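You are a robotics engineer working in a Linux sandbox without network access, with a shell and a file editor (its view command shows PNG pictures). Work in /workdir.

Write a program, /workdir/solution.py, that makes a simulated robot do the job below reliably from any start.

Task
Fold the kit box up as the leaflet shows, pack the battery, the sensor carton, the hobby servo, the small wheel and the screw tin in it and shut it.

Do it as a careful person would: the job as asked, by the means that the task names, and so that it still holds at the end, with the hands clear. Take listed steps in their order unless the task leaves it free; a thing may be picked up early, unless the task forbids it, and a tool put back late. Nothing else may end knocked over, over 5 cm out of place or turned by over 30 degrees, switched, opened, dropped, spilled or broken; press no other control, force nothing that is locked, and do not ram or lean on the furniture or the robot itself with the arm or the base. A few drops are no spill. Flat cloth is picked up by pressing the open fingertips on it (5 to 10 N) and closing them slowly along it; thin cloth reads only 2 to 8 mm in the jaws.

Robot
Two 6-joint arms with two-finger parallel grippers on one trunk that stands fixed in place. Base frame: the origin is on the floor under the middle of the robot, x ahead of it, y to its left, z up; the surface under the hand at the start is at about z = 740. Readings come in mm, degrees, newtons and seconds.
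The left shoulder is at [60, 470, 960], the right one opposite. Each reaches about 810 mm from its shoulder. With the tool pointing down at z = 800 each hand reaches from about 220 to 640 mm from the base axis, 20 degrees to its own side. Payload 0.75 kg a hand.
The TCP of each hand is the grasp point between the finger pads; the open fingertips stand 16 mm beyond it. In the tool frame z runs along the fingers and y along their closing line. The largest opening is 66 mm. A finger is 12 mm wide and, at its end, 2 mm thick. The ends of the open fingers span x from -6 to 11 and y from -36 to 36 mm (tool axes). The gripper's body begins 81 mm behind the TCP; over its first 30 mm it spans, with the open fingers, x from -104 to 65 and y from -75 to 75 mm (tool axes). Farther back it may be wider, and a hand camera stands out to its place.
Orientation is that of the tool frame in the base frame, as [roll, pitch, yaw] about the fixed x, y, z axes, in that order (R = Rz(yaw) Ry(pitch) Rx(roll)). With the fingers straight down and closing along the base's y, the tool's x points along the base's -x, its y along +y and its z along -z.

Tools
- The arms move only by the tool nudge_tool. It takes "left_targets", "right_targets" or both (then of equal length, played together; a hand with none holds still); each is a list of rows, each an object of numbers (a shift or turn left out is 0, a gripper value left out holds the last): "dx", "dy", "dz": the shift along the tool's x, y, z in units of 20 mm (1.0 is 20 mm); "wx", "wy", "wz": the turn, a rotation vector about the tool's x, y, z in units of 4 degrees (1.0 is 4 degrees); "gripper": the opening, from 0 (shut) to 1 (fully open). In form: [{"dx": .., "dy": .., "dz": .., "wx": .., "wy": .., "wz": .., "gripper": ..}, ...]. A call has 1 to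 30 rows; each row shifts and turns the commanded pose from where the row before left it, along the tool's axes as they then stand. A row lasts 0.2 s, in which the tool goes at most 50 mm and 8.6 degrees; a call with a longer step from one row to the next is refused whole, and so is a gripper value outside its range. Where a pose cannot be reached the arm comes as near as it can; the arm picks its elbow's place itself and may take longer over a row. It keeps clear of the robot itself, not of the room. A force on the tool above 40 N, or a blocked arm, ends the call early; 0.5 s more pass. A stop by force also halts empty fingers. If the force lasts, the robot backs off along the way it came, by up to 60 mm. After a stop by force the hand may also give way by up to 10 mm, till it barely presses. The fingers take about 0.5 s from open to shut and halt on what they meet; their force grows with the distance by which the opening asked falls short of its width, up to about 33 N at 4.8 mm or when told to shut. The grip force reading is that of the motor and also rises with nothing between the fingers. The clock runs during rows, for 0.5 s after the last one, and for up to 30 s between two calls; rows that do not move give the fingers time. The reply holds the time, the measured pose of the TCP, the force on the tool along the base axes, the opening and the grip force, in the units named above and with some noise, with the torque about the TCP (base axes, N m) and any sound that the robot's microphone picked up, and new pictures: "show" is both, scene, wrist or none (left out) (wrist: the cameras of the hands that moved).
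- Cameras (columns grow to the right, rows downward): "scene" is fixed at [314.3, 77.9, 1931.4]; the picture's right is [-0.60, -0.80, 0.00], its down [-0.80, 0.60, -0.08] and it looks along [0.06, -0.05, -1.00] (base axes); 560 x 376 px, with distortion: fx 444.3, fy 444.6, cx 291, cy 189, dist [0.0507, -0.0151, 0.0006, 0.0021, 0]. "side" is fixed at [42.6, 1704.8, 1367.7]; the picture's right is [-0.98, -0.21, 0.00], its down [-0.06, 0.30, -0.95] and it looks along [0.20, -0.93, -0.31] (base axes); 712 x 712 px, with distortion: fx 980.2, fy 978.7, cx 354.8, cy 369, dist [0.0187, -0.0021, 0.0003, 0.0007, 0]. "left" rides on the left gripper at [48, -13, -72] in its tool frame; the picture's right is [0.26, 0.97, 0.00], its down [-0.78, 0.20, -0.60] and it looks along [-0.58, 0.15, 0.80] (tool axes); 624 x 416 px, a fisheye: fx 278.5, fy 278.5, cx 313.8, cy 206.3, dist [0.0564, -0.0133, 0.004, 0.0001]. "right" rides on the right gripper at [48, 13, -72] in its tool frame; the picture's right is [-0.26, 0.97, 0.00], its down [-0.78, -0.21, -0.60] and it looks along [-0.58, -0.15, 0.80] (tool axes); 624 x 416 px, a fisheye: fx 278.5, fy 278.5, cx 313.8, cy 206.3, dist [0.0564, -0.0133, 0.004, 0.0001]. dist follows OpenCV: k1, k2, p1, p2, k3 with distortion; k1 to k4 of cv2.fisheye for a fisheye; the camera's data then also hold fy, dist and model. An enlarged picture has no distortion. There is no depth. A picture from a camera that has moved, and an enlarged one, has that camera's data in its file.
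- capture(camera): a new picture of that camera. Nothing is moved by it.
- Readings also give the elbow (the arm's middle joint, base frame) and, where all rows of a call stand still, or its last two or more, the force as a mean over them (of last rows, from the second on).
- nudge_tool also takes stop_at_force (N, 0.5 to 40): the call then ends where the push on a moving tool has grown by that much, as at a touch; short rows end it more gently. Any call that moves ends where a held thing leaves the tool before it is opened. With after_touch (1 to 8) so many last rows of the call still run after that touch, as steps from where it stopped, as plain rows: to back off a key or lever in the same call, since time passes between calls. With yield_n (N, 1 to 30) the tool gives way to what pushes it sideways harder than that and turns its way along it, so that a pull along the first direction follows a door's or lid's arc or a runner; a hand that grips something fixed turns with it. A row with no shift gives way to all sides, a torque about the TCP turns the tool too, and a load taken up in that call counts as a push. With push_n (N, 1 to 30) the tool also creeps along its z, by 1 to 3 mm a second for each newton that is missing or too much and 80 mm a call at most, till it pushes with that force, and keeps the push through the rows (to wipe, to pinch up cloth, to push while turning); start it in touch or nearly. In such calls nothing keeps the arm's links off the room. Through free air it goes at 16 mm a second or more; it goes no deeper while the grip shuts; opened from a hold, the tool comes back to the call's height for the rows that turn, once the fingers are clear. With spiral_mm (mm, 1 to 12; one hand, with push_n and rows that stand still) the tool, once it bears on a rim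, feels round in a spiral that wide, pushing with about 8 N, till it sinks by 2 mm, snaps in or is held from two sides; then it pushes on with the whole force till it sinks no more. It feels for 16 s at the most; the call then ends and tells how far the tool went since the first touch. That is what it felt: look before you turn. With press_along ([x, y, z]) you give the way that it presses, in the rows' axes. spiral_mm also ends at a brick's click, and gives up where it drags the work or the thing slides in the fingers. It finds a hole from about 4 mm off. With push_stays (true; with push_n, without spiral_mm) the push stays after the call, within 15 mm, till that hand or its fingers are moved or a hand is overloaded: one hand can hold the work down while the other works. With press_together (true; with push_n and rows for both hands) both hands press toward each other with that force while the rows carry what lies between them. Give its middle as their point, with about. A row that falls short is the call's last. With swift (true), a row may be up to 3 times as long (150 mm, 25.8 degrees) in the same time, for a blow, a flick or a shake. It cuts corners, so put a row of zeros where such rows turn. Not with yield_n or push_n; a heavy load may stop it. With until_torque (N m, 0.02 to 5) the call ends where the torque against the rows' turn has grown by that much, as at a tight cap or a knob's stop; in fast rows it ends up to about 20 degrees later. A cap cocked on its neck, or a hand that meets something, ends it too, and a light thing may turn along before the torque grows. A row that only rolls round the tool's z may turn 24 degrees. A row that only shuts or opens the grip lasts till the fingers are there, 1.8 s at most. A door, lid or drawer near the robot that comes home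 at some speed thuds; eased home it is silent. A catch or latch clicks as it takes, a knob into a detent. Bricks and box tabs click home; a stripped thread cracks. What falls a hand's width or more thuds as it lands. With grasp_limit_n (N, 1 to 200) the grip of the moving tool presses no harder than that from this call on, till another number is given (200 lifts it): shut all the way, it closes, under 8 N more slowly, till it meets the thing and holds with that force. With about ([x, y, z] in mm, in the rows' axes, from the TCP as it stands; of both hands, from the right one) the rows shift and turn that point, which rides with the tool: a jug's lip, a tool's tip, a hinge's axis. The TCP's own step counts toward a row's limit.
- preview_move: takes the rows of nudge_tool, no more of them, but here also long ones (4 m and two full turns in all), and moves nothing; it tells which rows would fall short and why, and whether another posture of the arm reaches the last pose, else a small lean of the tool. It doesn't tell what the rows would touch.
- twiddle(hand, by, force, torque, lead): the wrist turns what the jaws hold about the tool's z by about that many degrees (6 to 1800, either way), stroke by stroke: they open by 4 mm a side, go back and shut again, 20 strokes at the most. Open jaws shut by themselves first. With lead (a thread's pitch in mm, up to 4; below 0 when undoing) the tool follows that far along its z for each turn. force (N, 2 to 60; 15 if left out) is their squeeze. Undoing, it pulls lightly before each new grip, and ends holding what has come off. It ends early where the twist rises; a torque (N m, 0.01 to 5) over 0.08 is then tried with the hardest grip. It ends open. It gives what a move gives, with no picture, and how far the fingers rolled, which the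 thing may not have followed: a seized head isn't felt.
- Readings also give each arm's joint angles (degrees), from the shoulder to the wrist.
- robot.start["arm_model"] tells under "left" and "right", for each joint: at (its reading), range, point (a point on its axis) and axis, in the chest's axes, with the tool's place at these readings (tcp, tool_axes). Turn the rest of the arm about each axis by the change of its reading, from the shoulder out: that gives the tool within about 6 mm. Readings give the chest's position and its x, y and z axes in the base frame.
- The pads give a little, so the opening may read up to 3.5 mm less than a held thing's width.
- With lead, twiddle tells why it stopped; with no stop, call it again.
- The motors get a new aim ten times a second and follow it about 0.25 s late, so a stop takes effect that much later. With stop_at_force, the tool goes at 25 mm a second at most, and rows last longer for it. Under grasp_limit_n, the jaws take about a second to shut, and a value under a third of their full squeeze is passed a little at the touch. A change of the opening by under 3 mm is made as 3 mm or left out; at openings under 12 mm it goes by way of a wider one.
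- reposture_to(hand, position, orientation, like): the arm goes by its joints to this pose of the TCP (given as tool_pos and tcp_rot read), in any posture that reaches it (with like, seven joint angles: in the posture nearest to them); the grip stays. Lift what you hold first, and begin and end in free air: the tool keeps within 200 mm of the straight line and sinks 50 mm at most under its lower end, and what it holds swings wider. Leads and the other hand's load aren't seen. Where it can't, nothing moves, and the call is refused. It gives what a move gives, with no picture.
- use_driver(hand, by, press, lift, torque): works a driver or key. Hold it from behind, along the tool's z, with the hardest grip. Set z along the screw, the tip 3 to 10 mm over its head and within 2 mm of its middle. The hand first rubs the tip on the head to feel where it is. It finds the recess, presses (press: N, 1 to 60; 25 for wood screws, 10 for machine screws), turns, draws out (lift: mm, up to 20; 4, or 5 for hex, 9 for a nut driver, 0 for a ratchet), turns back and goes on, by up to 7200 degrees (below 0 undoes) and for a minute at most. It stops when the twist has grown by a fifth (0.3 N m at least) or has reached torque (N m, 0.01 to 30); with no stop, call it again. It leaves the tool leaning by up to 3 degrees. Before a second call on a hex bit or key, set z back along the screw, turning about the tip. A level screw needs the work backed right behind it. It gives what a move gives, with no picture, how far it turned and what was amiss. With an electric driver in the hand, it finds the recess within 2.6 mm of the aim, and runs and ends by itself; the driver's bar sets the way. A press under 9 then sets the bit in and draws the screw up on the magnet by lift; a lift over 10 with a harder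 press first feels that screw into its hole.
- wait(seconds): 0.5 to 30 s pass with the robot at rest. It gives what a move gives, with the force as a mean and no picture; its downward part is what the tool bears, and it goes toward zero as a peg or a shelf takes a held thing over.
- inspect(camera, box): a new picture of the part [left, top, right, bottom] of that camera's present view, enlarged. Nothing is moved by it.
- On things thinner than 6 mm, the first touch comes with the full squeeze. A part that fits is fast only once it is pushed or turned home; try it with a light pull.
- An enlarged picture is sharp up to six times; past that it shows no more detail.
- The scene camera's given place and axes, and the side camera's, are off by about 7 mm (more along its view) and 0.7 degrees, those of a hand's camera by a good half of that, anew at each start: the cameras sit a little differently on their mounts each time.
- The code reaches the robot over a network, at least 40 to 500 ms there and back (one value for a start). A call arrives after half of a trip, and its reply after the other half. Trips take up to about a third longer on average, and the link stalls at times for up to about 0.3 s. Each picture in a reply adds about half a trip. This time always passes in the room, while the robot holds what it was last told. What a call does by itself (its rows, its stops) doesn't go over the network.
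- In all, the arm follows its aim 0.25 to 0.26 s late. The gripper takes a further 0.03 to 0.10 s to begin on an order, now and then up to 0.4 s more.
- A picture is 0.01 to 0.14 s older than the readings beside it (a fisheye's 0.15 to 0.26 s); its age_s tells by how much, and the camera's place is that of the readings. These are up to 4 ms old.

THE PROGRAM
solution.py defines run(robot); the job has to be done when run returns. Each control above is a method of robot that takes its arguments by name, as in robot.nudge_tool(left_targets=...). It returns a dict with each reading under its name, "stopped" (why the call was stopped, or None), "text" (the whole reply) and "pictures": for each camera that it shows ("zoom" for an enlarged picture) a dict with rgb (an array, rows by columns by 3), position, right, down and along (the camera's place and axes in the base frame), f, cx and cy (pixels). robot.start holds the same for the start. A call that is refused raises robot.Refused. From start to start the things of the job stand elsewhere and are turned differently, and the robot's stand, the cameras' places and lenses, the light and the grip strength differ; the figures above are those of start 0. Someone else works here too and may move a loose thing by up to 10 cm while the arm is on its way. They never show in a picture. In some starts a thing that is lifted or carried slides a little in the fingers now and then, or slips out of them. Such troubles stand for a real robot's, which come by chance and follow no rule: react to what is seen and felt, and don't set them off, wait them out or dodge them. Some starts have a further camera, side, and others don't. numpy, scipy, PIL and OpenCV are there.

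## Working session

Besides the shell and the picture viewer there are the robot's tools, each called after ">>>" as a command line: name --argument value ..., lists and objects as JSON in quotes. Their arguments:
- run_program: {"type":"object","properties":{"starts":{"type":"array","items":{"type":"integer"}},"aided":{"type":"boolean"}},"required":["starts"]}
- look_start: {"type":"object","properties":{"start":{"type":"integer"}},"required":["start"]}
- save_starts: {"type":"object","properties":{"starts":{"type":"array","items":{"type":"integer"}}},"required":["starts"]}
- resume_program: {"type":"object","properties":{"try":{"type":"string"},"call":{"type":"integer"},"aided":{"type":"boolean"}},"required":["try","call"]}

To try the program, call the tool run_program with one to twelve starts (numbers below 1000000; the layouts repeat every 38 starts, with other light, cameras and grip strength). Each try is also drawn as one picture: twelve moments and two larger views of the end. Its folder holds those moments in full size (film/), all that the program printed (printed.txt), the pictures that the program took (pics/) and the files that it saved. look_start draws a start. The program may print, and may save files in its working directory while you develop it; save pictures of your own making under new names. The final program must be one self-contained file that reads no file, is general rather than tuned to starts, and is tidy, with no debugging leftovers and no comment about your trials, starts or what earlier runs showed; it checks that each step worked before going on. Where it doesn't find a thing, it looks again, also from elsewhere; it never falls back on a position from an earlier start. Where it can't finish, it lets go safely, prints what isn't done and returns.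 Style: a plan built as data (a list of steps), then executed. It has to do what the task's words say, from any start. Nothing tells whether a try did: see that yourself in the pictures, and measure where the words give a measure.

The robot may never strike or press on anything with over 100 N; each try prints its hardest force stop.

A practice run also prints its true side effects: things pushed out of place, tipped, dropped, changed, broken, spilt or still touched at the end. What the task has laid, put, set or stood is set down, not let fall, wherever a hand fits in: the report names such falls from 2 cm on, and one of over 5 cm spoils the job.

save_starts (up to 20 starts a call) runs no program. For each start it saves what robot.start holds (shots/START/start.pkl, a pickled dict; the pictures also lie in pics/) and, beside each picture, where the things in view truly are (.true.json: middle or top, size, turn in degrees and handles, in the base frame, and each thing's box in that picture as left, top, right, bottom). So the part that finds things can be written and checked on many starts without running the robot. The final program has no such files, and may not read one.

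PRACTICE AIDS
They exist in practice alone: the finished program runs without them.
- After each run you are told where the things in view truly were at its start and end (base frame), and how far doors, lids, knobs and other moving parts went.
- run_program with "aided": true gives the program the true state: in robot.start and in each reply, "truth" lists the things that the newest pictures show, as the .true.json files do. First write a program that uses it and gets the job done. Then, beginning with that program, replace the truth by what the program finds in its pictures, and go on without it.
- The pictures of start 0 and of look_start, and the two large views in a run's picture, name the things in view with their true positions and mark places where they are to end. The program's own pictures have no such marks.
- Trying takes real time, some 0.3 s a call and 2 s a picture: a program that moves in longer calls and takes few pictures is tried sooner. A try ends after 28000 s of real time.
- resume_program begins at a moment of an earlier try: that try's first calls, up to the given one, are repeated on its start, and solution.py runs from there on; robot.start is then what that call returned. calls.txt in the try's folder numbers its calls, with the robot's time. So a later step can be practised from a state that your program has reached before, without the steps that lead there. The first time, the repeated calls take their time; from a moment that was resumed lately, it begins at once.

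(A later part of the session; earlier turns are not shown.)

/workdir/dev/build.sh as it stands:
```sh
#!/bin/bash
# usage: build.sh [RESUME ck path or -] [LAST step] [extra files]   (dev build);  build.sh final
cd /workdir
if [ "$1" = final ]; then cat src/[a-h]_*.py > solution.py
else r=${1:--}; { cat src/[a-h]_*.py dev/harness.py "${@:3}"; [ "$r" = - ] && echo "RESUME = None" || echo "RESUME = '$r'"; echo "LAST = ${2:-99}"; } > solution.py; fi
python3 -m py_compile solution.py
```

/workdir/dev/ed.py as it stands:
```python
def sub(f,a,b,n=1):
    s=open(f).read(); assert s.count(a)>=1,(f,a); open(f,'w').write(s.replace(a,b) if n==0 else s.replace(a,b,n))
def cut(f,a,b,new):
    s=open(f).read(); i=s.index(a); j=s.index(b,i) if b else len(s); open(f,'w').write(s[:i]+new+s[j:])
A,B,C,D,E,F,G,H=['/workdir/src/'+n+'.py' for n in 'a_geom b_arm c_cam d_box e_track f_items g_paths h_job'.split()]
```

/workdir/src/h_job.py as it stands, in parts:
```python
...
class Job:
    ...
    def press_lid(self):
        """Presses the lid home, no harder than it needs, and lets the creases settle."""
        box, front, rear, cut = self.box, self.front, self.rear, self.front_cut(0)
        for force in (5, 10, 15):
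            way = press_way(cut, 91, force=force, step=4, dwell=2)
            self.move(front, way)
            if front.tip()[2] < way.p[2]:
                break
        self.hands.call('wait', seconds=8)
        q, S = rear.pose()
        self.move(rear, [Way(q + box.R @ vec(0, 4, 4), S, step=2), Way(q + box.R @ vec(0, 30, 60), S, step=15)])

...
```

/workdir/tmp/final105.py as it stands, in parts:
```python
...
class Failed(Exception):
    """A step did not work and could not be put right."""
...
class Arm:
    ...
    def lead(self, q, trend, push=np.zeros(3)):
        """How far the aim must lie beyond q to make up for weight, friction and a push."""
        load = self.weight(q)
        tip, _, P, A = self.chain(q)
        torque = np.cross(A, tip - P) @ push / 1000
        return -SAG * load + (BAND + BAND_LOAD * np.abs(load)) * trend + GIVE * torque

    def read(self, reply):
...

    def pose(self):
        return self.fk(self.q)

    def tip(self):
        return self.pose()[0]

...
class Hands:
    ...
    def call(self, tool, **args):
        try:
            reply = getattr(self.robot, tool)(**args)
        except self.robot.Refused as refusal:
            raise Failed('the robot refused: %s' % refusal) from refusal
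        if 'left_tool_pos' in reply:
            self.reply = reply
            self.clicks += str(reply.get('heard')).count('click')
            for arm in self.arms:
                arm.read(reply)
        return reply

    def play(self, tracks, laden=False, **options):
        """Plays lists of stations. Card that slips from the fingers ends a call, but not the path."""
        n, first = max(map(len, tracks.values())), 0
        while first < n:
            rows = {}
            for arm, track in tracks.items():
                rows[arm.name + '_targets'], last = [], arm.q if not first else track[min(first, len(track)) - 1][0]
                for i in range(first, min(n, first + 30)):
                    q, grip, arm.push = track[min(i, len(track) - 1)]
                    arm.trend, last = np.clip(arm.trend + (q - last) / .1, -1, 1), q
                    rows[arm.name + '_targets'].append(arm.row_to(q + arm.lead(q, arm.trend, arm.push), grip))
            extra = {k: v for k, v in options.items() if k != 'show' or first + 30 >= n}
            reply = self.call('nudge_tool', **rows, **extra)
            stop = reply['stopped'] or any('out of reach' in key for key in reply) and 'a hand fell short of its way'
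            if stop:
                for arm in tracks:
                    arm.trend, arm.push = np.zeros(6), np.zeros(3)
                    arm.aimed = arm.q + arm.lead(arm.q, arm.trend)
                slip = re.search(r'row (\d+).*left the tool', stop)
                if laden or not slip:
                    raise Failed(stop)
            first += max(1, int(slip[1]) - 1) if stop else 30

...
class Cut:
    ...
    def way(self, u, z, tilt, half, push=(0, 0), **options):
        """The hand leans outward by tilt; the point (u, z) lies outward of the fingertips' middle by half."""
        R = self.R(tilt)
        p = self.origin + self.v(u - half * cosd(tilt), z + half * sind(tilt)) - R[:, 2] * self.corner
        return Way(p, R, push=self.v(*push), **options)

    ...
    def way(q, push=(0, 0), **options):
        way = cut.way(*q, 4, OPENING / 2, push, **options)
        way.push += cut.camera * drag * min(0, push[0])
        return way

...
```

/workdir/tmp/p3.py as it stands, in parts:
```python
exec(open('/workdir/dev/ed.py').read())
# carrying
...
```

```bash
cd /workdir; cat > tmp/p.py <<'EOF'
exec(open('/workdir/dev/ed.py').read())
sub(H,"            if front.tip()[2] < way.p[2]:\n","            if front.tip()[2] < way.p[2] or front.force[2] > 16:\n")
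sub(B,"""                arm.read(reply)
        return reply
""","""                arm.read(reply)
        if reply.get('stopped') and tool != 'nudge_tool':
            for arm in self.arms:
                if arm.name in reply['stopped']:
                    arm.halt()
            raise Failed(reply['stopped'])
        return reply
""")
sub(B,"""                    arm.trend, arm.push = np.zeros(6), np.zeros(3)
                    arm.aimed = arm.q + arm.lead(arm.q, arm.trend)
""","""                    arm.halt()
""")
sub(B,"""    def pose(self):
""",'''    def halt(self):
        """Notes that a stop has made the measured pose the commanded one."""
        self.trend, self.push = np.zeros(6), np.zeros(3)
        self.aimed = self.q + self.lead(self.q, self.trend)

    def pose(self):
''')
EOF
python3 tmp/p.py; python3 - <<'EOF'
import json,glob,collections
c=collections.Counter()
for f in glob.glob('/workdir/runs/*/log.jsonl'):
    for l in open(f):
        try: d=json.loads(l)
        except Exception: continue
        if d.get('stopped') and d['call']!='nudge_tool': c[(f.split('/')[3],d['call'],d.get('tag'),d['stopped'][:90])]+=1
for k,v in sorted(c.items()): print(k,v)
EOF
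```

```text
Traceback (most recent call last):
  File "<stdin>", line 7, in <module>
KeyError: 'call'
```

```bash
cd /workdir; python3 - <<'EOF'
import json,glob,collections,re
c=collections.Counter()
for f in glob.glob('/workdir/runs/*/log.jsonl'):
    for l in open(f):
        try: d=json.loads(l)
        except Exception: continue
        if d.get('stopped') and 'call' in d and int(f.split('/')[3][:3])>=60: c[(d['call'],d.get('tag'),re.sub(r'\d+','#',d['stopped'][:70]).replace('left','X').replace('right','X'))]+=1
for k,v in sorted(c.items()): print(k,v)
EOF
dev/build.sh final; awk 'length>120' solution.py; cp solution.py tmp/final108.py
```

```text
('nudge_tool', 'drops', 'stopped in row # (X hand): the force on the tool passed its limit') 1
('nudge_tool', 'fold down the inner wall', 'stopped in row # (X hand): the force on the tool passed its limit a') 1
('nudge_tool', 'fold down the inner wall', 'stopped in row # (X hand): the held thing X the tool; the comman') 1
('nudge_tool', 'fold up the flap', 'stopped in row # (X hand): the force on the tool passed its limit') 1
('nudge_tool', 'fold up the front wall', 'stopped in row # (X hand): the force on the tool passed its limit ') 1
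('nudge_tool', 'fold up the near side', 'stopped in row # (X hand): the force on the tool passed its limit ') 4
('nudge_tool', 'fold up the near wing', 'stopped in row # (X hand): the force on the tool passed its limit') 1
('nudge_tool', 'fold up the near wing', 'stopped in row # (X hand): the force on the tool passed its limit ') 2
('nudge_tool', 'pack', 'stopped in row # (X hand): the held thing X the tool; the comm') 1
('nudge_tool', 'pack the battery', 'stopped in row # (X hand): the held thing X the tool; the comma') 3
('nudge_tool', 'pack the battery', 'stopped in row # (X hand): the held thing X the tool; the comman') 2
('nudge_tool', 'pack the hobby servo', 'stopped in row # (X hand): the force on the tool passed its limit ') 4
('nudge_tool', 'pack the hobby servo', 'stopped in row # (X hand): the held thing X the tool; the comma') 5
('nudge_tool', 'pack the screw tin', 'stopped in row # (X hand): the held thing X the tool; the comm') 1
('nudge_tool', 'pack the screw tin', 'stopped in row # (X hand): the held thing X the tool; the comma') 2
('nudge_tool', 'pack the sensor carton', 'stopped in row # (X hand): the held thing X the tool; the comma') 1
('nudge_tool', 'pack the sensor carton', 'stopped in row # (X hand): the held thing X the tool; the comman') 1
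('nudge_tool', 'pack the small wheel', 'stopped in row # (X hand): the held thing X the tool; the comm') 1
('nudge_tool', 'pack the small wheel', 'stopped in row # (X hand): the held thing X the tool; the comma') 1
('nudge_tool', 'shut the lid', 'stopped in row # (X hand): the force on the tool passed its limit') 2
('nudge_tool', 'shut the lid', 'stopped in row # (X hand): the force on the tool passed its limit ') 8
('nudge_tool', 'shut the lid', 'stopped in row # (X hand): the held thing X the tool; the comma') 1
('nudge_tool', 'slide the box between the hands', 'stopped in row # (X hand): the force on the tool passed its limit') 1
('nudge_tool', 'slide the box between the hands', 'stopped in row # (X hand): the force on the tool passed its limit a') 4
('nudge_tool', 'slide the lid between the hands', 'stopped in row # (X hand): the force on the tool passed its limit ') 1
('nudge_tool', 'upend', 'stopped in row # (X hand): the held thing X the tool; the comma') 1
```

>>> run_program --starts '[235,236,237,238,239,240,241,242,243,244,245,246]'

```text
start 235: the program ran to its end; ended at 1088 s after 327 calls; force stops 0; side effects: none; picture: runs/108_start235/film.png
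truly, at the start (base frame, mm): kit box middle [349.0, 122.0, 741.0], turned 161.0 degrees; battery middle [258.0, 368.0, 749.0], turned 19.0 degrees; kit box inside top [348.0, 121.0, 743.0], turned 161.0 degrees; sensor carton middle [585.0, 357.0, 750.0], turned 173.0 degrees; hobby servo middle [459.0, 443.0, 750.0], turned -152.0 degrees; small wheel middle [549.0, -320.0, 750.0], turned 83.0 degrees; screw tin middle [580.0, -233.0, 750.0], turned 5.0 degrees; kit box inner wall middle [407.0, 295.0, 741.0], turned to -0.0 degrees (shut 90.0, open 0.0); kit box wall top middle [398.0, 267.0, 741.0], turned to -0.0 degrees (shut 90.0, open 0.0); kit box front wall middle [388.0, 239.0, 741.0], turned to -0.0 degrees (shut 90.0, open 0.0); kit box right front ear middle [276.0, 276.0, 741.0], turned to -0.0 degrees (shut 90.0, open 0.0); kit box left front ear middle [500.0, 200.0, 741.0], turned to -0.0 degrees (shut 90.0, open 0.0); kit box back wall middle [310.0, 5.0, 741.0], turned to -0.0 degrees (shut 90.0, open 0.0); kit box left back ear middle [422.0, -32.0, 741.0], turned to 0.0 degrees (shut 90.0, open 0.0); kit box lid middle [272.0, -106.0, 741.0], turned to 0.0 degrees (shut 90.0, open 0.0); kit box left lid wing middle [373.0, -144.0, 741.0], turned to 0.0 degrees (shut 90.0, open 0.0)
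truly, at the end (base frame, mm): kit box middle [395.0, 24.0, 741.0], turned 179.0 degrees; battery middle [366.0, 19.0, 752.0], turned -1.0 degrees; kit box inside top [394.0, 22.0, 743.0], turned 179.0 degrees; sensor carton middle [434.0, 64.0, 753.0], turned 89.0 degrees; hobby servo middle [359.0, 70.0, 753.0], turned 180.0 degrees; small wheel middle [431.0, -24.0, 753.0], turned 153.0 degrees; screw tin middle [359.0, -32.0, 753.0], turned -20.0 degrees; kit box wall top middle [396.0, 117.0, 795.0], turned to 82.8 degrees (shut 90.0, open 0.0); kit box front wall middle [396.0, 120.0, 768.0], turned to 89.5 degrees (shut 90.0, open 0.0); kit box inner wall middle [395.0, 113.0, 769.0], turned to 96.3 degrees (shut 90.0, open 0.0); kit box lid flap middle [395.0, 109.0, 766.0], turned to 85.6 degrees (shut 90.0, open 0.0); kit box left front ear middle [457.0, 116.0, 768.0], turned to 89.6 degrees (shut 90.0, open 0.0); kit box right front ear middle [334.0, 118.0, 767.0], turned to 89.6 degrees (shut 90.0, open 0.0); kit box lid middle [394.0, 17.0, 791.0], turned to 94.2 degrees (shut 90.0, open 0.0); kit box left lid wing middle [478.0, 18.0, 770.0], turned to 98.9 degrees (shut 90.0, open 0.0); kit box left side middle [486.0, 23.0, 768.0], turned to 90.6 degrees (shut 90.0, open 0.0)
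truly, parts that move: kit box inner wall turns from 90 (shut) to 0 (open) degrees: -0 at the start, -0 to 99.7 on the way, 96.3 at the end; kit box wall top turns from 90 (shut) to 0 (open) degrees: -0 at the start, -0.2 to 96.2 on the way, 82.8 at the end; kit box front wall turns from 90 (shut) to 0 (open) degrees: -0 at the start, -0.1 to 90.5 on the way, 89.5 at the end; kit box right front ear turns from 90 (shut) to 0 (open) degrees: -0 at the start, -71.4 to 151.7 on the way, 89.6 at the end; kit box left front ear turns from 90 (shut) to 0 (open) degrees: -0 at the start, -75.7 to 149.1 on the way, 89.6 at the end; kit box back wall turns from 90 (shut) to 0 (open) degrees: -0 at the start, -0.8 to 90.5 on the way, 87.8 at the end; kit box left back ear turns from 90 (shut) to 0 (open) degrees: 0 at the start, -75.7 to 155.8 on the way, 89.9 at the end; kit box lid turns from 90 (shut) to 0 (open) degrees: 0 at the start, -3 to 94.2 on the way, 94.2 at the end
The box is folded, packed and shut.

start 236: the program ran to its end; ended at 960 s after 284 calls; force stops 0; side effects: none; picture: runs/108_start236/film.png
truly, at the start (base frame, mm): kit box middle [391.0, 44.0, 741.0], turned 177.0 degrees; battery middle [597.0, 263.0, 749.0], turned 139.0 degrees; kit box inside top [391.0, 43.0, 743.0], turned 177.0 degrees; sensor carton middle [495.0, 368.0, 750.0], turned -112.0 degrees; hobby servo middle [348.0, 368.0, 750.0], turned 155.0 degrees; small wheel middle [443.0, -421.0, 750.0], turned -113.0 degrees; screw tin middle [580.0, -333.0, 750.0], turned -153.0 degrees; kit box inner wall middle [400.0, 227.0, 741.0], turned to -0.0 degrees (shut 90.0, open 0.0); kit box wall top middle [399.0, 197.0, 741.0], turned to -0.0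 degrees (shut 90.0, open 0.0); kit box front wall middle [397.0, 167.0, 741.0], turned to -0.0 degrees (shut 90.0, open 0.0); kit box right back ear middle [267.0, -72.0, 741.0], turned to 0.0 degrees (shut 90.0, open 0.0); kit box right front ear middle [279.0, 173.0, 741.0], turned to -0.0 degrees (shut 90.0, open 0.0); kit box left front ear middle [515.0, 161.0, 741.0], turned to -0.0 degrees (shut 90.0, open 0.0); kit box back wall middle [384.0, -79.0, 741.0], turned to -0.0 degrees (shut 90.0, open 0.0); kit box right lid wing middle [270.0, -195.0, 741.0], turned to 0.0 degrees (shut 90.0, open 0.0); kit box right side middle [273.0, 50.0, 741.0], turned to 0.0 degrees (shut 90.0, open 0.0)
truly, at the end (base frame, mm): kit box middle [416.0, 33.0, 741.0], turned 177.0 degrees; battery middle [384.0, 30.0, 752.0], turned 177.0 degrees; kit box inside top [416.0, 31.0, 743.0], turned 177.0 degrees; sensor carton middle [451.0, 75.0, 753.0], turned 88.0 degrees; hobby servo middle [379.0, 85.0, 753.0], turned -1.0 degrees; small wheel middle [447.0, -19.0, 753.0], turned -33.0 degrees; screw tin middle [375.0, -25.0, 753.0], turned -85.0 degrees; kit box wall top middle [420.0, 126.0, 795.0], turned to 82.3 degrees (shut 90.0, open 0.0); kit box front wall middle [420.0, 130.0, 768.0], turned to 89.5 degrees (shut 90.0, open 0.0); kit box inner wall middle [420.0, 123.0, 769.0], turned to 96.8 degrees (shut 90.0, open 0.0); kit box lid flap middle [420.0, 118.0, 767.0], turned to 85.9 degrees (shut 90.0, open 0.0); kit box right front ear middle [358.0, 129.0, 767.0], turned to 89.6 degrees (shut 90.0, open 0.0); kit box left front ear middle [482.0, 124.0, 768.0], turned to 89.6 degrees (shut 90.0, open 0.0); kit box lid middle [416.0, 26.0, 792.0], turned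 to 93.9 degrees (shut 90.0, open 0.0); kit box right lid wing middle [331.0, 33.0, 771.0], turned to 96.9 degrees (shut 90.0, open 0.0); kit box right side middle [325.0, 37.0, 768.0], turned to 91.2 degrees (shut 90.0, open 0.0)
truly, parts that move: kit box inner wall turns from 90 (shut) to 0 (open) degrees: -0 at the start, -0 to 100.2 on the way, 96.8 at the end; kit box wall top turns from 90 (shut) to 0 (open) degrees: -0 at the start, -0.5 to 94.2 on the way, 82.3 at the end; kit box front wall turns from 90 (shut) to 0 (open) degrees: -0 at the start, -0.1 to 90.5 on the way, 89.5 at the end; kit box right back ear turns from 90 (shut) to 0 (open) degrees: 0 at the start, -68.1 to 156.6 on the way, 90.9 at the end; kit box right front ear turns from 90 (shut) to 0 (open) degrees: -0 at the start, -68.2 to 153.6 on the way, 89.6 at the end; kit box left front ear turns from 90 (shut) to 0 (open) degrees: -0 at the start, -77.1 to 150.3 on the way, 89.6 at the end; kit box back wall turns from 90 (shut) to 0 (open) degrees: -0 at the start, -0.2 to 90.5 on the way, 87.8 at the end; kit box right lid wing turns from 90 (shut) to 0 (open) degrees: 0 at the start, 0 to 164.3 on the way, 96.9 at the end
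Trouble trying to pack the screw tin: stopped in row 6 (right hand): the held thing left the tool; the commanded pose is now the measured one
The box is folded, packed and shut.

start 237: the program ran to its end; ended at 948 s after 286 calls; force stops 0; side effects: none; picture: runs/108_start237/film.png
truly, at the start (base frame, mm): kit box middle [416.0, 80.0, 741.0], turned -166.0 degrees; battery middle [313.0, 374.0, 749.0], turned 152.0 degrees; kit box inside top [417.0, 78.0, 743.0], turned -166.0 degrees; sensor carton middle [431.0, 493.0, 750.0], turned 56.0 degrees; hobby servo middle [337.0, 461.0, 750.0], turned 13.0 degrees; small wheel middle [352.0, -392.0, 750.0], turned 137.0 degrees; screw tin middle [471.0, -357.0, 750.0], turned -153.0 degrees; kit box inner wall middle [374.0, 257.0, 741.0], turned to -0.0 degrees (shut 90.0, open 0.0); kit box left front ear middle [503.0, 227.0, 741.0], turned to -0.0 degrees (shut 90.0, open 0.0); kit box wall top middle [381.0, 229.0, 741.0], turned to -0.0 degrees (shut 90.0, open 0.0); kit box right back ear middle [330.0, -67.0, 741.0], turned to 0.0 degrees (shut 90.0, open 0.0); kit box front wall middle [388.0, 200.0, 741.0], turned to -0.0 degrees (shut 90.0, open 0.0); kit box right side middle [302.0, 52.0, 741.0], turned to 0.0 degrees (shut 90.0, open 0.0); kit box right lid wing middle [369.0, -183.0, 741.0], turned to 0.0 degrees (shut 90.0, open 0.0); kit box back wall middle [445.0, -40.0, 741.0], turned to -0.0 degrees (shut 90.0, open 0.0); kit box left side middle [531.0, 107.0, 741.0], turned to 0.0 degrees (shut 90.0, open 0.0)
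truly, at the end (base frame, mm): kit box middle [401.0, 22.0, 741.0], turned 180.0 degrees; battery middle [378.0, 17.0, 752.0], turned 179.0 degrees; kit box inside top [401.0, 20.0, 743.0], turned 180.0 degrees; sensor carton middle [440.0, 64.0, 753.0], turned -90.0 degrees; hobby servo middle [368.0, 67.0, 753.0], turned 0.0 degrees; small wheel middle [435.0, -25.0, 753.0], turned 151.0 degrees; screw tin middle [367.0, -36.0, 753.0], turned -72.0 degrees; kit box wall top middle [401.0, 116.0, 795.0], turned to 81.5 degrees (shut 90.0, open 0.0); kit box front wall middle [401.0, 119.0, 768.0], turned to 89.5 degrees (shut 90.0, open 0.0); kit box inner wall middle [401.0, 112.0, 769.0], turned to 97.6 degrees (shut 90.0, open 0.0); kit box lid flap middle [401.0, 107.0, 766.0], turned to 85.6 degrees (shut 90.0, open 0.0); kit box right front ear middle [339.0, 116.0, 767.0], turned to 89.6 degrees (shut 90.0, open 0.0); kit box left front ear middle [463.0, 115.0, 768.0], turned to 89.6 degrees (shut 90.0, open 0.0); kit box lid middle [401.0, 15.0, 791.0], turned to 94.2 degrees (shut 90.0, open 0.0); kit box right lid wing middle [317.0, 18.0, 770.0], turned to 98.7 degrees (shut 90.0, open 0.0); kit box right side middle [310.0, 22.0, 768.0], turned to 91.1 degrees (shut 90.0, open 0.0)
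truly, parts that move: kit box inner wall turns from 90 (shut) to 0 (open) degrees: -0 at the start, -0 to 100 on the way, 97.6 at the end; kit box left front ear turns from 90 (shut) to 0 (open) degrees: -0 at the start, -75.7 to 149.4 on the way, 89.6 at the end; kit box wall top turns from 90 (shut) to 0 (open) degrees: -0 at the start, -0.1 to 87.4 on the way, 81.5 at the end; kit box right back ear turns from 90 (shut) to 0 (open) degrees: 0 at the start, -68.4 to 156.4 on the way, 89.5 at the end; kit box front wall turns from 90 (shut) to 0 (open) degrees: -0 at the start, -0.1 to 90.5 on the way, 89.5 at the end; kit box right side turns from 90 (shut) to 0 (open) degrees: 0 at the start, 0 to 157.9 on the way, 91.1 at the end; kit box right lid wing turns from 90 (shut) to 0 (open) degrees: 0 at the start, 0 to 166.9 on the way, 98.7 at the end; kit box back wall turns from 90 (shut) to 0 (open) degrees: -0 at the start, -0.2 to 90.5 on the way, 87.8 at the end
The box is folded, packed and shut.

start 238: the program ran to its end; ended at 978 s after 299 calls; force stops 0; side effects: none; picture: runs/108_start238/film.png
truly, at the start (base frame, mm): kit box middle [367.0, 125.0, 741.0], turned -168.0 degrees; battery middle [425.0, 408.0, 749.0], turned -116.0 degrees; kit box inside top [367.0, 124.0, 743.0], turned -168.0 degrees; sensor carton middle [520.0, 355.0, 750.0], turned -51.0 degrees; hobby servo middle [289.0, 399.0, 750.0], turned -78.0 degrees; small wheel middle [289.0, -426.0, 750.0], turned 121.0 degrees; screw tin middle [299.0, -337.0, 750.0], turned -102.0 degrees; kit box right back ear middle [277.0, -19.0, 741.0], turned to 0.0 degrees (shut 90.0, open 0.0); kit box back wall middle [392.0, 5.0, 741.0], turned to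 -0.0 degrees (shut 90.0, open 0.0); kit box right side middle [251.0, 101.0, 741.0], turned to 0.0 degrees (shut 90.0, open 0.0); kit box right lid wing middle [311.0, -136.0, 741.0], turned to 0.0 degrees (shut 90.0, open 0.0); kit box lid middle [416.0, -111.0, 741.0], turned to 0.0 degrees (shut 90.0, open 0.0); kit box left front ear middle [458.0, 269.0, 741.0], turned to -0.0 degrees (shut 90.0, open 0.0); kit box inner wall middle [330.0, 304.0, 741.0], turned to -0.0 degrees (shut 90.0, open 0.0); kit box wall top middle [336.0, 275.0, 741.0], turned to -0.0 degrees (shut 90.0, open 0.0); kit box front wall middle [342.0, 246.0, 741.0], turned to -0.0 degrees (shut 90.0, open 0.0)
truly, at the end (base frame, mm): kit box middle [405.0, 37.0, 741.0], turned 178.0 degrees; battery middle [380.0, 32.0, 752.0], turned 178.0 degrees; kit box inside top [405.0, 35.0, 743.0], turned 178.0 degrees; sensor carton middle [445.0, 76.0, 753.0], turned -91.0 degrees; hobby servo middle [371.0, 82.0, 753.0], turned 178.0 degrees; small wheel middle [434.0, -12.0, 753.0], turned -161.0 degrees; screw tin middle [366.0, -18.0, 753.0], turned -90.0 degrees; kit box wall top middle [407.0, 131.0, 794.0], turned to 93.9 degrees (shut 90.0, open 0.0); kit box front wall middle [408.0, 134.0, 768.0], turned to 89.5 degrees (shut 90.0, open 0.0); kit box inner wall middle [407.0, 127.0, 768.0], turned to 85.4 degrees (shut 90.0, open 0.0); kit box lid flap middle [407.0, 122.0, 766.0], turned to 85.5 degrees (shut 90.0, open 0.0); kit box right front ear middle [346.0, 132.0, 767.0], turned to 89.6 degrees (shut 90.0, open 0.0); kit box left front ear middle [470.0, 129.0, 768.0], turned to 89.6 degrees (shut 90.0, open 0.0); kit box lid middle [404.0, 30.0, 791.0], turned to 94.3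 degrees (shut 90.0, open 0.0); kit box right lid wing middle [321.0, 35.0, 770.0], turned to 98.3 degrees (shut 90.0, open 0.0); kit box right side middle [314.0, 40.0, 768.0], turned to 91.1 degrees (shut 90.0, open 0.0)
truly, parts that move: kit box right back ear turns from 90 (shut) to 0 (open) degrees: 0 at the start, -75.5 to 157 on the way, 89.5 at the end; kit box back wall turns from 90 (shut) to 0 (open) degrees: -0 at the start, -0.2 to 90.5 on the way, 87.8 at the end; kit box right side turns from 90 (shut) to 0 (open) degrees: 0 at the start, 0 to 160.1 on the way, 91.1 at the end; kit box right lid wing turns from 90 (shut) to 0 (open) degrees: 0 at the start, 0 to 166.6 on the way, 98.3 at the end; kit box lid turns from 90 (shut) to 0 (open) degrees: 0 at the start, -2.9 to 94.3 on the way, 94.3 at the end; kit box left front ear turns from 90 (shut) to 0 (open) degrees: -0 at the start, -60.5 to 147.5 on the way, 89.6 at the end; kit box inner wall turns from 90 (shut) to 0 (open) degrees: -0 at the start, -0 to 100.1 on the way, 85.4 at the end; kit box wall top turns from 90 (shut) to 0 (open) degrees: -0 at the start, -0.3 to 95.3 on the way, 93.9 at the end
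The box is folded, packed and shut.

start 239: the program ran to its end; ended at 1032 s after 307 calls; force stops 0; side effects: none; picture: runs/108_start239/film.png
truly, at the start (base frame, mm): kit box middle [385.0, 176.0, 741.0], turned 178.0 degrees; battery middle [512.0, 483.0, 749.0], turned 173.0 degrees; kit box inside top [385.0, 174.0, 743.0], turned 178.0 degrees; sensor carton middle [362.0, 506.0, 750.0], turned 83.0 degrees; hobby servo middle [224.0, 496.0, 750.0], turned 60.0 degrees; small wheel middle [270.0, -242.0, 750.0], turned 129.0 degrees; screw tin middle [439.0, -257.0, 750.0], turned 158.0 degrees; kit box inner wall middle [391.0, 358.0, 741.0], turned to -0.0 degrees (shut 90.0, open 0.0); kit box wall top middle [390.0, 329.0, 741.0], turned to -0.0 degrees (shut 90.0, open 0.0); kit box right back ear middle [263.0, 57.0, 741.0], turned to 0.0 degrees (shut 90.0, open 0.0); kit box right lid wing middle [269.0, -65.0, 741.0], turned to 0.0 degrees (shut 90.0, open 0.0); kit box front wall middle [389.0, 299.0, 741.0], turned to -0.0 degrees (shut 90.0, open 0.0); kit box right front ear middle [271.0, 302.0, 741.0], turned to -0.0 degrees (shut 90.0, open 0.0); kit box back wall middle [381.0, 53.0, 741.0], turned to -0.0 degrees (shut 90.0, open 0.0); kit box lid middle [377.0, -65.0, 741.0], turned to 0.0 degrees (shut 90.0, open 0.0); kit box right side middle [267.0, 180.0, 741.0], turned to 0.0 degrees (shut 90.0, open 0.0)
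truly, at the end (base frame, mm): kit box middle [407.0, 42.0, 741.0], turned 179.0 degrees; battery middle [376.0, 39.0, 752.0], turned 179.0 degrees; kit box inside top [407.0, 40.0, 743.0], turned 179.0 degrees; sensor carton middle [442.0, 85.0, 753.0], turned -90.0 degrees; hobby servo middle [368.0, 95.0, 753.0], turned 0.0 degrees; small wheel middle [438.0, -7.0, 753.0], turned 170.0 degrees; screw tin middle [367.0, -16.0, 753.0], turned 174.0 degrees; kit box wall top middle [408.0, 136.0, 795.0], turned to 81.8 degrees (shut 90.0, open 0.0); kit box front wall middle [408.0, 139.0, 768.0], turned to 89.5 degrees (shut 90.0, open 0.0); kit box inner wall middle [408.0, 132.0, 769.0], turned to 97.3 degrees (shut 90.0, open 0.0); kit box lid flap middle [408.0, 127.0, 768.0], turned to 86.2 degrees (shut 90.0, open 0.0); kit box right front ear middle [345.0, 136.0, 768.0], turned to 89.6 degrees (shut 90.0, open 0.0); kit box left front ear middle [469.0, 135.0, 767.0], turned to 89.6 degrees (shut 90.0, open 0.0); kit box lid middle [406.0, 35.0, 792.0], turned to 93.7 degrees (shut 90.0, open 0.0); kit box right lid wing middle [322.0, 39.0, 771.0], turned to 96.3 degrees (shut 90.0, open 0.0); kit box left lid wing middle [490.0, 37.0, 771.0], turned to 99.9 degrees (shut 90.0, open 0.0)
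truly, parts that move: kit box inner wall turns from 90 (shut) to 0 (open) degrees: -0 at the start, -0 to 100 on the way, 97.3 at the end; kit box wall top turns from 90 (shut) to 0 (open) degrees: -0 at the start, -0.2 to 96.1 on the way, 81.8 at the end; kit box right back ear turns from 90 (shut) to 0 (open) degrees: 0 at the start, -70.3 to 158.4 on the way, 89.5 at the end; kit box right lid wing turns from 90 (shut) to 0 (open) degrees: 0 at the start, 0 to 164.3 on the way, 96.3 at the end; kit box front wall turns from 90 (shut) to 0 (open) degrees: -0 at the start, -0.1 to 90.5 on the way, 89.5 at the end; kit box right front ear turns from 90 (shut) to 0 (open) degrees: -0 at the start, -70.3 to 153.8 on the way, 89.6 at the end; kit box back wall turns from 90 (shut) to 0 (open) degrees: -0 at the start, -0.2 to 90.5 on the way, 87.8 at the end; kit box lid turns from 90 (shut) to 0 (open) degrees: 0 at the start, -0.3 to 93.7 on the way, 93.7 at the end
The box is folded, packed and shut.

start 240: the program ran to its end; ended at 1356 s after 375 calls; force stops 0; side effects: none; picture: runs/108_start240/film.png
truly, at the start (base frame, mm): kit box middle [378.0, 51.0, 741.0], turned 166.0 degrees; battery middle [474.0, 415.0, 749.0], turned -39.0 degrees; kit box inside top [378.0, 50.0, 743.0], turned 166.0 degrees; sensor carton middle [383.0, 354.0, 750.0], turned -129.0 degrees; hobby servo middle [237.0, 262.0, 750.0], turned -115.0 degrees; small wheel middle [294.0, -408.0, 750.0], turned -84.0 degrees; screw tin middle [537.0, -495.0, 750.0], turned -31.0 degrees; kit box back wall middle [349.0, -68.0, 741.0], turned to -0.0 degrees (shut 90.0, open 0.0); kit box lid middle [320.0, -183.0, 741.0], turned to 0.0 degrees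 (shut 90.0, open 0.0); kit box right back ear middle [234.0, -39.0, 741.0], turned to 0.0 degrees (shut 90.0, open 0.0); kit box left back ear middle [463.0, -96.0, 741.0], turned to 0.0 degrees (shut 90.0, open 0.0); kit box right lid wing middle [214.0, -160.0, 741.0], turned to 0.0 degrees (shut 90.0, open 0.0); kit box left lid wing middle [424.0, -212.0, 741.0], turned to 0.0 degrees (shut 90.0, open 0.0); kit box right front ear middle [294.0, 199.0, 741.0], turned to -0.0 degrees (shut 90.0, open 0.0); kit box right side middle [264.0, 80.0, 741.0], turned to 0.0 degrees (shut 90.0, open 0.0); kit box lid flap middle [292.0, -293.0, 741.0], turned to 0.0 degrees (shut 90.0, open 0.0)
truly, at the end (base frame, mm): kit box middle [403.0, 39.0, 741.0], turned 178.0 degrees; battery middle [369.0, 34.0, 752.0], turned 178.0 degrees; kit box inside top [403.0, 38.0, 743.0], turned 178.0 degrees; sensor carton middle [438.0, 81.0, 753.0], turned 89.0 degrees; hobby servo middle [364.0, 87.0, 753.0], turned 179.0 degrees; small wheel middle [434.0, -9.0, 753.0], turned -11.0 degrees; screw tin middle [364.0, -16.0, 753.0], turned 60.0 degrees; kit box wall top middle [406.0, 133.0, 795.0], turned to 78.5 degrees (shut 90.0, open 0.0); kit box front wall middle [406.0, 136.0, 768.0], turned to 89.6 degrees (shut 90.0, open 0.0); kit box inner wall middle [406.0, 129.0, 770.0], turned to 100.6 degrees (shut 90.0, open 0.0); kit box lid flap middle [406.0, 125.0, 766.0], turned to 86.2 degrees (shut 90.0, open 0.0); kit box right front ear middle [344.0, 135.0, 768.0], turned to 89.6 degrees (shut 90.0, open 0.0); kit box left front ear middle [468.0, 131.0, 767.0], turned to 89.6 degrees (shut 90.0, open 0.0); kit box lid middle [403.0, 33.0, 791.0], turned to 93.7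 degrees (shut 90.0, open 0.0); kit box right lid wing middle [319.0, 38.0, 770.0], turned to 97.0 degrees (shut 90.0, open 0.0); kit box right side middle [312.0, 42.0, 768.0], turned to 89.6 degrees (shut 90.0, open 0.0)
truly, parts that move: kit box back wall turns from 90 (shut) to 0 (open) degrees: -0 at the start, -0.5 to 90.5 on the way, 88.3 at the end; kit box lid turns from 90 (shut) to 0 (open) degrees: 0 at the start, -2.5 to 93.7 on the way, 93.7 at the end; kit box right back ear turns from 90 (shut) to 0 (open) degrees: 0 at the start, -73.3 to 156.9 on the way, 89.5 at the end; kit box left back ear turns from 90 (shut) to 0 (open) degrees: 0 at the start, -75.2 to 155.3 on the way, 90 at the end; kit box right lid wing turns from 90 (shut) to 0 (open) degrees: 0 at the start, 0 to 163.7 on the way, 97 at the end; kit box left lid wing turns from 90 (shut) to 0 (open) degrees: 0 at the start, 0 to 163.1 on the way, 96.3 at the end; kit box right front ear turns from 90 (shut) to 0 (open) degrees: -0 at the start, -73.4 to 150.2 on the way, 89.6 at the end; kit box right side turns from 90 (shut) to 0 (open) degrees: 0 at the start, 0 to 159.4 on the way, 89.6 at the end
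Trouble trying to fold down the inner wall: the tabs did not click
Trouble trying to fold down the inner wall: the tabs did not click
The box is folded, packed and shut.

start 241: the program ran to its end; ended at 1250 s after 342 calls; force stops 1, the hardest at 40 N; side effects: none; picture: runs/108_start241/film.png
truly, at the start (base frame, mm): kit box middle [359.0, 54.0, 741.0], turned 164.0 degrees; battery middle [633.0, 260.0, 749.0], turned -89.0 degrees; kit box inside top [359.0, 53.0, 743.0], turned 164.0 degrees; sensor carton middle [437.0, 447.0, 750.0], turned 79.0 degrees; hobby servo middle [515.0, 286.0, 750.0], turned -164.0 degrees; small wheel middle [242.0, -423.0, 750.0], turned 177.0 degrees; screw tin middle [366.0, -459.0, 750.0], turned -85.0 degrees; kit box wall top middle [400.0, 202.0, 741.0], turned to -0.0 degrees (shut 90.0, open 0.0); kit box front wall middle [392.0, 173.0, 741.0], turned to -0.0 degrees (shut 90.0, open 0.0); kit box inner wall middle [408.0, 230.0, 741.0], turned to -0.0 degrees (shut 90.0, open 0.0); kit box right front ear middle [278.0, 204.0, 741.0], turned to -0.0 degrees (shut 90.0, open 0.0); kit box back wall middle [326.0, -65.0, 741.0], turned to -0.0 degrees (shut 90.0, open 0.0); kit box right back ear middle [212.0, -32.0, 741.0], turned to 0.0 degrees (shut 90.0, open 0.0); kit box lid middle [294.0, -178.0, 741.0], turned to 0.0 degrees (shut 90.0, open 0.0); kit box right lid wing middle [189.0, -152.0, 741.0], turned to 0.0 degrees (shut 90.0, open 0.0); kit box left front ear middle [506.0, 140.0, 741.0], turned to -0.0 degrees (shut 90.0, open 0.0)
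truly, at the end (base frame, mm): kit box middle [413.0, 38.0, 741.0], turned 179.0 degrees; battery middle [380.0, 36.0, 752.0], turned 178.0 degrees; kit box inside top [413.0, 37.0, 743.0], turned 179.0 degrees; sensor carton middle [446.0, 78.0, 753.0], turned -91.0 degrees; hobby servo middle [375.0, 83.0, 753.0], turned 179.0 degrees; small wheel middle [446.0, -17.0, 753.0], turned -84.0 degrees; screw tin middle [377.0, -22.0, 753.0], turned 1.0 degrees; kit box wall top middle [415.0, 132.0, 795.0], turned to 83.0 degrees (shut 90.0, open 0.0); kit box front wall middle [415.0, 135.0, 768.0], turned to 89.5 degrees (shut 90.0, open 0.0); kit box inner wall middle [415.0, 128.0, 769.0], turned to 96.2 degrees (shut 90.0, open 0.0); kit box lid flap middle [415.0, 123.0, 766.0], turned to 85.6 degrees (shut 90.0, open 0.0); kit box right front ear middle [353.0, 133.0, 767.0], turned to 89.6 degrees (shut 90.0, open 0.0); kit box left front ear middle [477.0, 130.0, 768.0], turned to 89.6 degrees (shut 90.0, open 0.0); kit box lid middle [413.0, 31.0, 791.0], turned to 94.3 degrees (shut 90.0, open 0.0); kit box right lid wing middle [329.0, 36.0, 770.0], turned to 98.3 degrees (shut 90.0, open 0.0); kit box right side middle [322.0, 40.0, 768.0], turned to 91.2 degrees (shut 90.0, open 0.0)
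truly, parts that move: kit box wall top turns from 90 (shut) to 0 (open) degrees: -0 at the start, -0.1 to 95.9 on the way, 83 at the end; kit box front wall turns from 90 (shut) to 0 (open) degrees: -0 at the start, -0.1 to 90.5 on the way, 89.5 at the end; kit box inner wall turns from 90 (shut) to 0 (open) degrees: -0 at the start, -0 to 100 on the way, 96.2 at the end; kit box right front ear turns from 90 (shut) to 0 (open) degrees: -0 at the start, -70.4 to 150.7 on the way, 89.6 at the end; kit box back wall turns from 90 (shut) to 0 (open) degrees: -0 at the start, -0.4 to 90.5 on the way, 87.8 at the end; kit box right back ear turns from 90 (shut) to 0 (open) degrees: 0 at the start, -70.3 to 153.6 on the way, 89.5 at the end; kit box lid turns from 90 (shut) to 0 (open) degrees: 0 at the start, -2.6 to 94.3 on the way, 94.3 at the end; kit box right lid wing turns from 90 (shut) to 0 (open) degrees: 0 at the start, 0 to 166.4 on the way, 98.3 at the end
Trouble trying to fold up the far side: stopped in row 5 (right hand): the force on the tool passed its limit at 40 N (the readings are from after the stop); the commanded pose is now the measured one
The box is folded, packed and shut.

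start 242: the program ran to its end; ended at 1118 s after 322 calls; force stops 0; side effects: none; picture: runs/108_start242/film.png
truly, at the start (base frame, mm): kit box middle [380.0, -32.0, 741.0], turned -175.0 degrees; battery middle [428.0, 256.0, 749.0], turned -129.0 degrees; kit box inside top [380.0, -34.0, 743.0], turned -175.0 degrees; sensor carton middle [538.0, 208.0, 750.0], turned 71.0 degrees; hobby servo middle [287.0, 377.0, 750.0], turned 98.0 degrees; small wheel middle [315.0, -499.0, 750.0], turned 93.0 degrees; screw tin middle [432.0, -519.0, 750.0], turned 58.0 degrees; kit box right back ear middle [274.0, -165.0, 741.0], turned to 0.0 degrees (shut 90.0, open 0.0); kit box back wall middle [391.0, -155.0, 741.0], turned to -0.0 degrees (shut 90.0, open 0.0); kit box right front ear middle [251.0, 79.0, 741.0], turned to -0.0 degrees (shut 90.0, open 0.0); kit box right side middle [262.0, -43.0, 741.0], turned to 0.0 degrees (shut 90.0, open 0.0); kit box front wall middle [368.0, 91.0, 741.0], turned to -0.0 degrees (shut 90.0, open 0.0); kit box right lid wing middle [295.0, -286.0, 741.0], turned to 0.0 degrees (shut 90.0, open 0.0); kit box wall top middle [365.0, 120.0, 741.0], turned to -0.0 degrees (shut 90.0, open 0.0); kit box lid middle [402.0, -272.0, 741.0], turned to 0.0 degrees (shut 90.0, open 0.0); kit box inner wall middle [362.0, 150.0, 741.0], turned to -0.0 degrees (shut 90.0, open 0.0)
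truly, at the end (base frame, mm): kit box middle [414.0, 37.0, 741.0], turned 179.0 degrees; battery middle [385.0, 32.0, 752.0], turned 179.0 degrees; kit box inside top [414.0, 36.0, 743.0], turned 179.0 degrees; sensor carton middle [451.0, 77.0, 753.0], turned -92.0 degrees; hobby servo middle [380.0, 87.0, 753.0], turned -1.0 degrees; small wheel middle [448.0, -13.0, 753.0], turned -172.0 degrees; screw tin middle [379.0, -18.0, 753.0], turned 154.0 degrees; kit box wall top middle [416.0, 131.0, 794.0], turned to 93.6 degrees (shut 90.0, open 0.0); kit box front wall middle [416.0, 134.0, 768.0], turned to 89.5 degrees (shut 90.0, open 0.0); kit box inner wall middle [416.0, 127.0, 768.0], turned to 85.6 degrees (shut 90.0, open 0.0); kit box lid flap middle [416.0, 122.0, 768.0], turned to 86.2 degrees (shut 90.0, open 0.0); kit box right front ear middle [354.0, 132.0, 767.0], turned to 89.6 degrees (shut 90.0, open 0.0); kit box left front ear middle [478.0, 129.0, 768.0], turned to 89.6 degrees (shut 90.0, open 0.0); kit box lid middle [413.0, 30.0, 792.0], turned to 93.6 degrees (shut 90.0, open 0.0); kit box right lid wing middle [330.0, 36.0, 772.0], turned to 99.8 degrees (shut 90.0, open 0.0); kit box right side middle [323.0, 40.0, 768.0], turned to 91.2 degrees (shut 90.0, open 0.0)
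truly, parts that move: kit box right back ear turns from 90 (shut) to 0 (open) degrees: 0 at the start, -75 to 154.6 on the way, 89.7 at the end; kit box back wall turns from 90 (shut) to 0 (open) degrees: -0 at the start, -0.6 to 90.5 on the way, 87.8 at the end; kit box right front ear turns from 90 (shut) to 0 (open) degrees: -0 at the start, -75.1 to 152 on the way, 89.6 at the end; kit box right side turns from 90 (shut) to 0 (open) degrees: 0 at the start, 0 to 159.9 on the way, 91.2 at the end; kit box front wall turns from 90 (shut) to 0 (open) degrees: -0 at the start, -0.1 to 90.5 on the way, 89.5 at the end; kit box right lid wing turns from 90 (shut) to 0 (open) degrees: 0 at the start, 0 to 168.2 on the way, 99.8 at the end; kit box wall top turns from 90 (shut) to 0 (open) degrees: -0 at the start, -0.1 to 96 on the way, 93.6 at the end; kit box lid turns from 90 (shut) to 0 (open) degrees: 0 at the start, -2.6 to 93.6 on the way, 93.6 at the end
Trouble trying to shut the lid: the box is not where it was
Trouble trying to shut the lid: the box is not where it was
The box is folded, packed and shut.

start 243: the program ran to its end; ended at 1139 s after 336 calls; force stops 0; side effects: none; picture: runs/108_start243/film.png
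truly, at the start (base frame, mm): kit box middle [362.0, 133.0, 741.0], turned 177.0 degrees; battery middle [450.0, 559.0, 749.0], turned 120.0 degrees; kit box inside top [362.0, 131.0, 743.0], turned 177.0 degrees; sensor carton middle [306.0, 393.0, 750.0], turned -142.0 degrees; hobby servo middle [510.0, 345.0, 750.0], turned 99.0 degrees; small wheel middle [255.0, -309.0, 750.0], turned -163.0 degrees; screw tin middle [597.0, -202.0, 750.0], turned -105.0 degrees; kit box inner wall middle [372.0, 315.0, 741.0], turned to -0.0 degrees (shut 90.0, open 0.0); kit box wall top middle [371.0, 286.0, 741.0], turned to -0.0 degrees (shut 90.0, open 0.0); kit box front wall middle [369.0, 256.0, 741.0], turned to -0.0 degrees (shut 90.0, open 0.0); kit box right lid wing middle [241.0, -105.0, 741.0], turned to 0.0 degrees (shut 90.0, open 0.0); kit box right back ear middle [238.0, 17.0, 741.0], turned to 0.0 degrees (shut 90.0, open 0.0); kit box lid middle [349.0, -108.0, 741.0], turned to 0.0 degrees (shut 90.0, open 0.0); kit box back wall middle [356.0, 10.0, 741.0], turned to -0.0 degrees (shut 90.0, open 0.0); kit box left front ear middle [487.0, 249.0, 741.0], turned to -0.0 degrees (shut 90.0, open 0.0); kit box right front ear middle [251.0, 262.0, 741.0], turned to -0.0 degrees (shut 90.0, open 0.0)
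truly, at the end (base frame, mm): kit box middle [414.0, 35.0, 741.0], turned 179.0 degrees; battery middle [382.0, 31.0, 752.0], turned 179.0 degrees; kit box inside top [414.0, 34.0, 743.0], turned 179.0 degrees; sensor carton middle [448.0, 74.0, 753.0], turned 89.0 degrees; hobby servo middle [376.0, 80.0, 753.0], turned -1.0 degrees; small wheel middle [444.0, -15.0, 753.0], turned -123.0 degrees; screw tin middle [375.0, -22.0, 753.0], turned -41.0 degrees; kit box wall top middle [416.0, 129.0, 795.0], turned to 82.2 degrees (shut 90.0, open 0.0); kit box front wall middle [416.0, 132.0, 768.0], turned to 89.5 degrees (shut 90.0, open 0.0); kit box inner wall middle [416.0, 125.0, 769.0], turned to 97.0 degrees (shut 90.0, open 0.0); kit box lid flap middle [416.0, 121.0, 766.0], turned to 85.6 degrees (shut 90.0, open 0.0); kit box right front ear middle [354.0, 130.0, 767.0], turned to 89.6 degrees (shut 90.0, open 0.0); kit box left front ear middle [478.0, 127.0, 767.0], turned to 89.6 degrees (shut 90.0, open 0.0); kit box lid middle [414.0, 28.0, 791.0], turned to 94.3 degrees (shut 90.0, open 0.0); kit box right side middle [323.0, 37.0, 768.0], turned to 91.1 degrees (shut 90.0, open 0.0); kit box right lid wing middle [329.0, 33.0, 770.0], turned to 94.2 degrees (shut 90.0, open 0.0)
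truly, parts that move: kit box inner wall turns from 90 (shut) to 0 (open) degrees: -0 at the start, -0 to 100.2 on the way, 97 at the end; kit box wall top turns from 90 (shut) to 0 (open) degrees: -0 at the start, -1 to 96.3 on the way, 82.2 at the end; kit box front wall turns from 90 (shut) to 0 (open) degrees: -0 at the start, -0.2 to 90.5 on the way, 89.5 at the end; kit box right lid wing turns from 90 (shut) to 0 (open) degrees: 0 at the start, 0 to 160.4 on the way, 94.2 at the end; kit box right back ear turns from 90 (shut) to 0 (open) degrees: 0 at the start, -74.4 to 157.5 on the way, 89.8 at the end; kit box lid turns from 90 (shut) to 0 (open) degrees: 0 at the start, -2.7 to 94.3 on the way, 94.3 at the end; kit box back wall turns from 90 (shut) to 0 (open) degrees: -0 at the start, -0.2 to 90.5 on the way, 87.8 at the end; kit box left front ear turns from 90 (shut) to 0 (open) degrees: -0 at the start, -73.4 to 149.4 on the way, 89.6 at the end
The box is folded, packed and shut.

start 244: the program ran to its end; ended at 1010 s after 311 calls; force stops 0; side effects: none; picture: runs/108_start244/film.png
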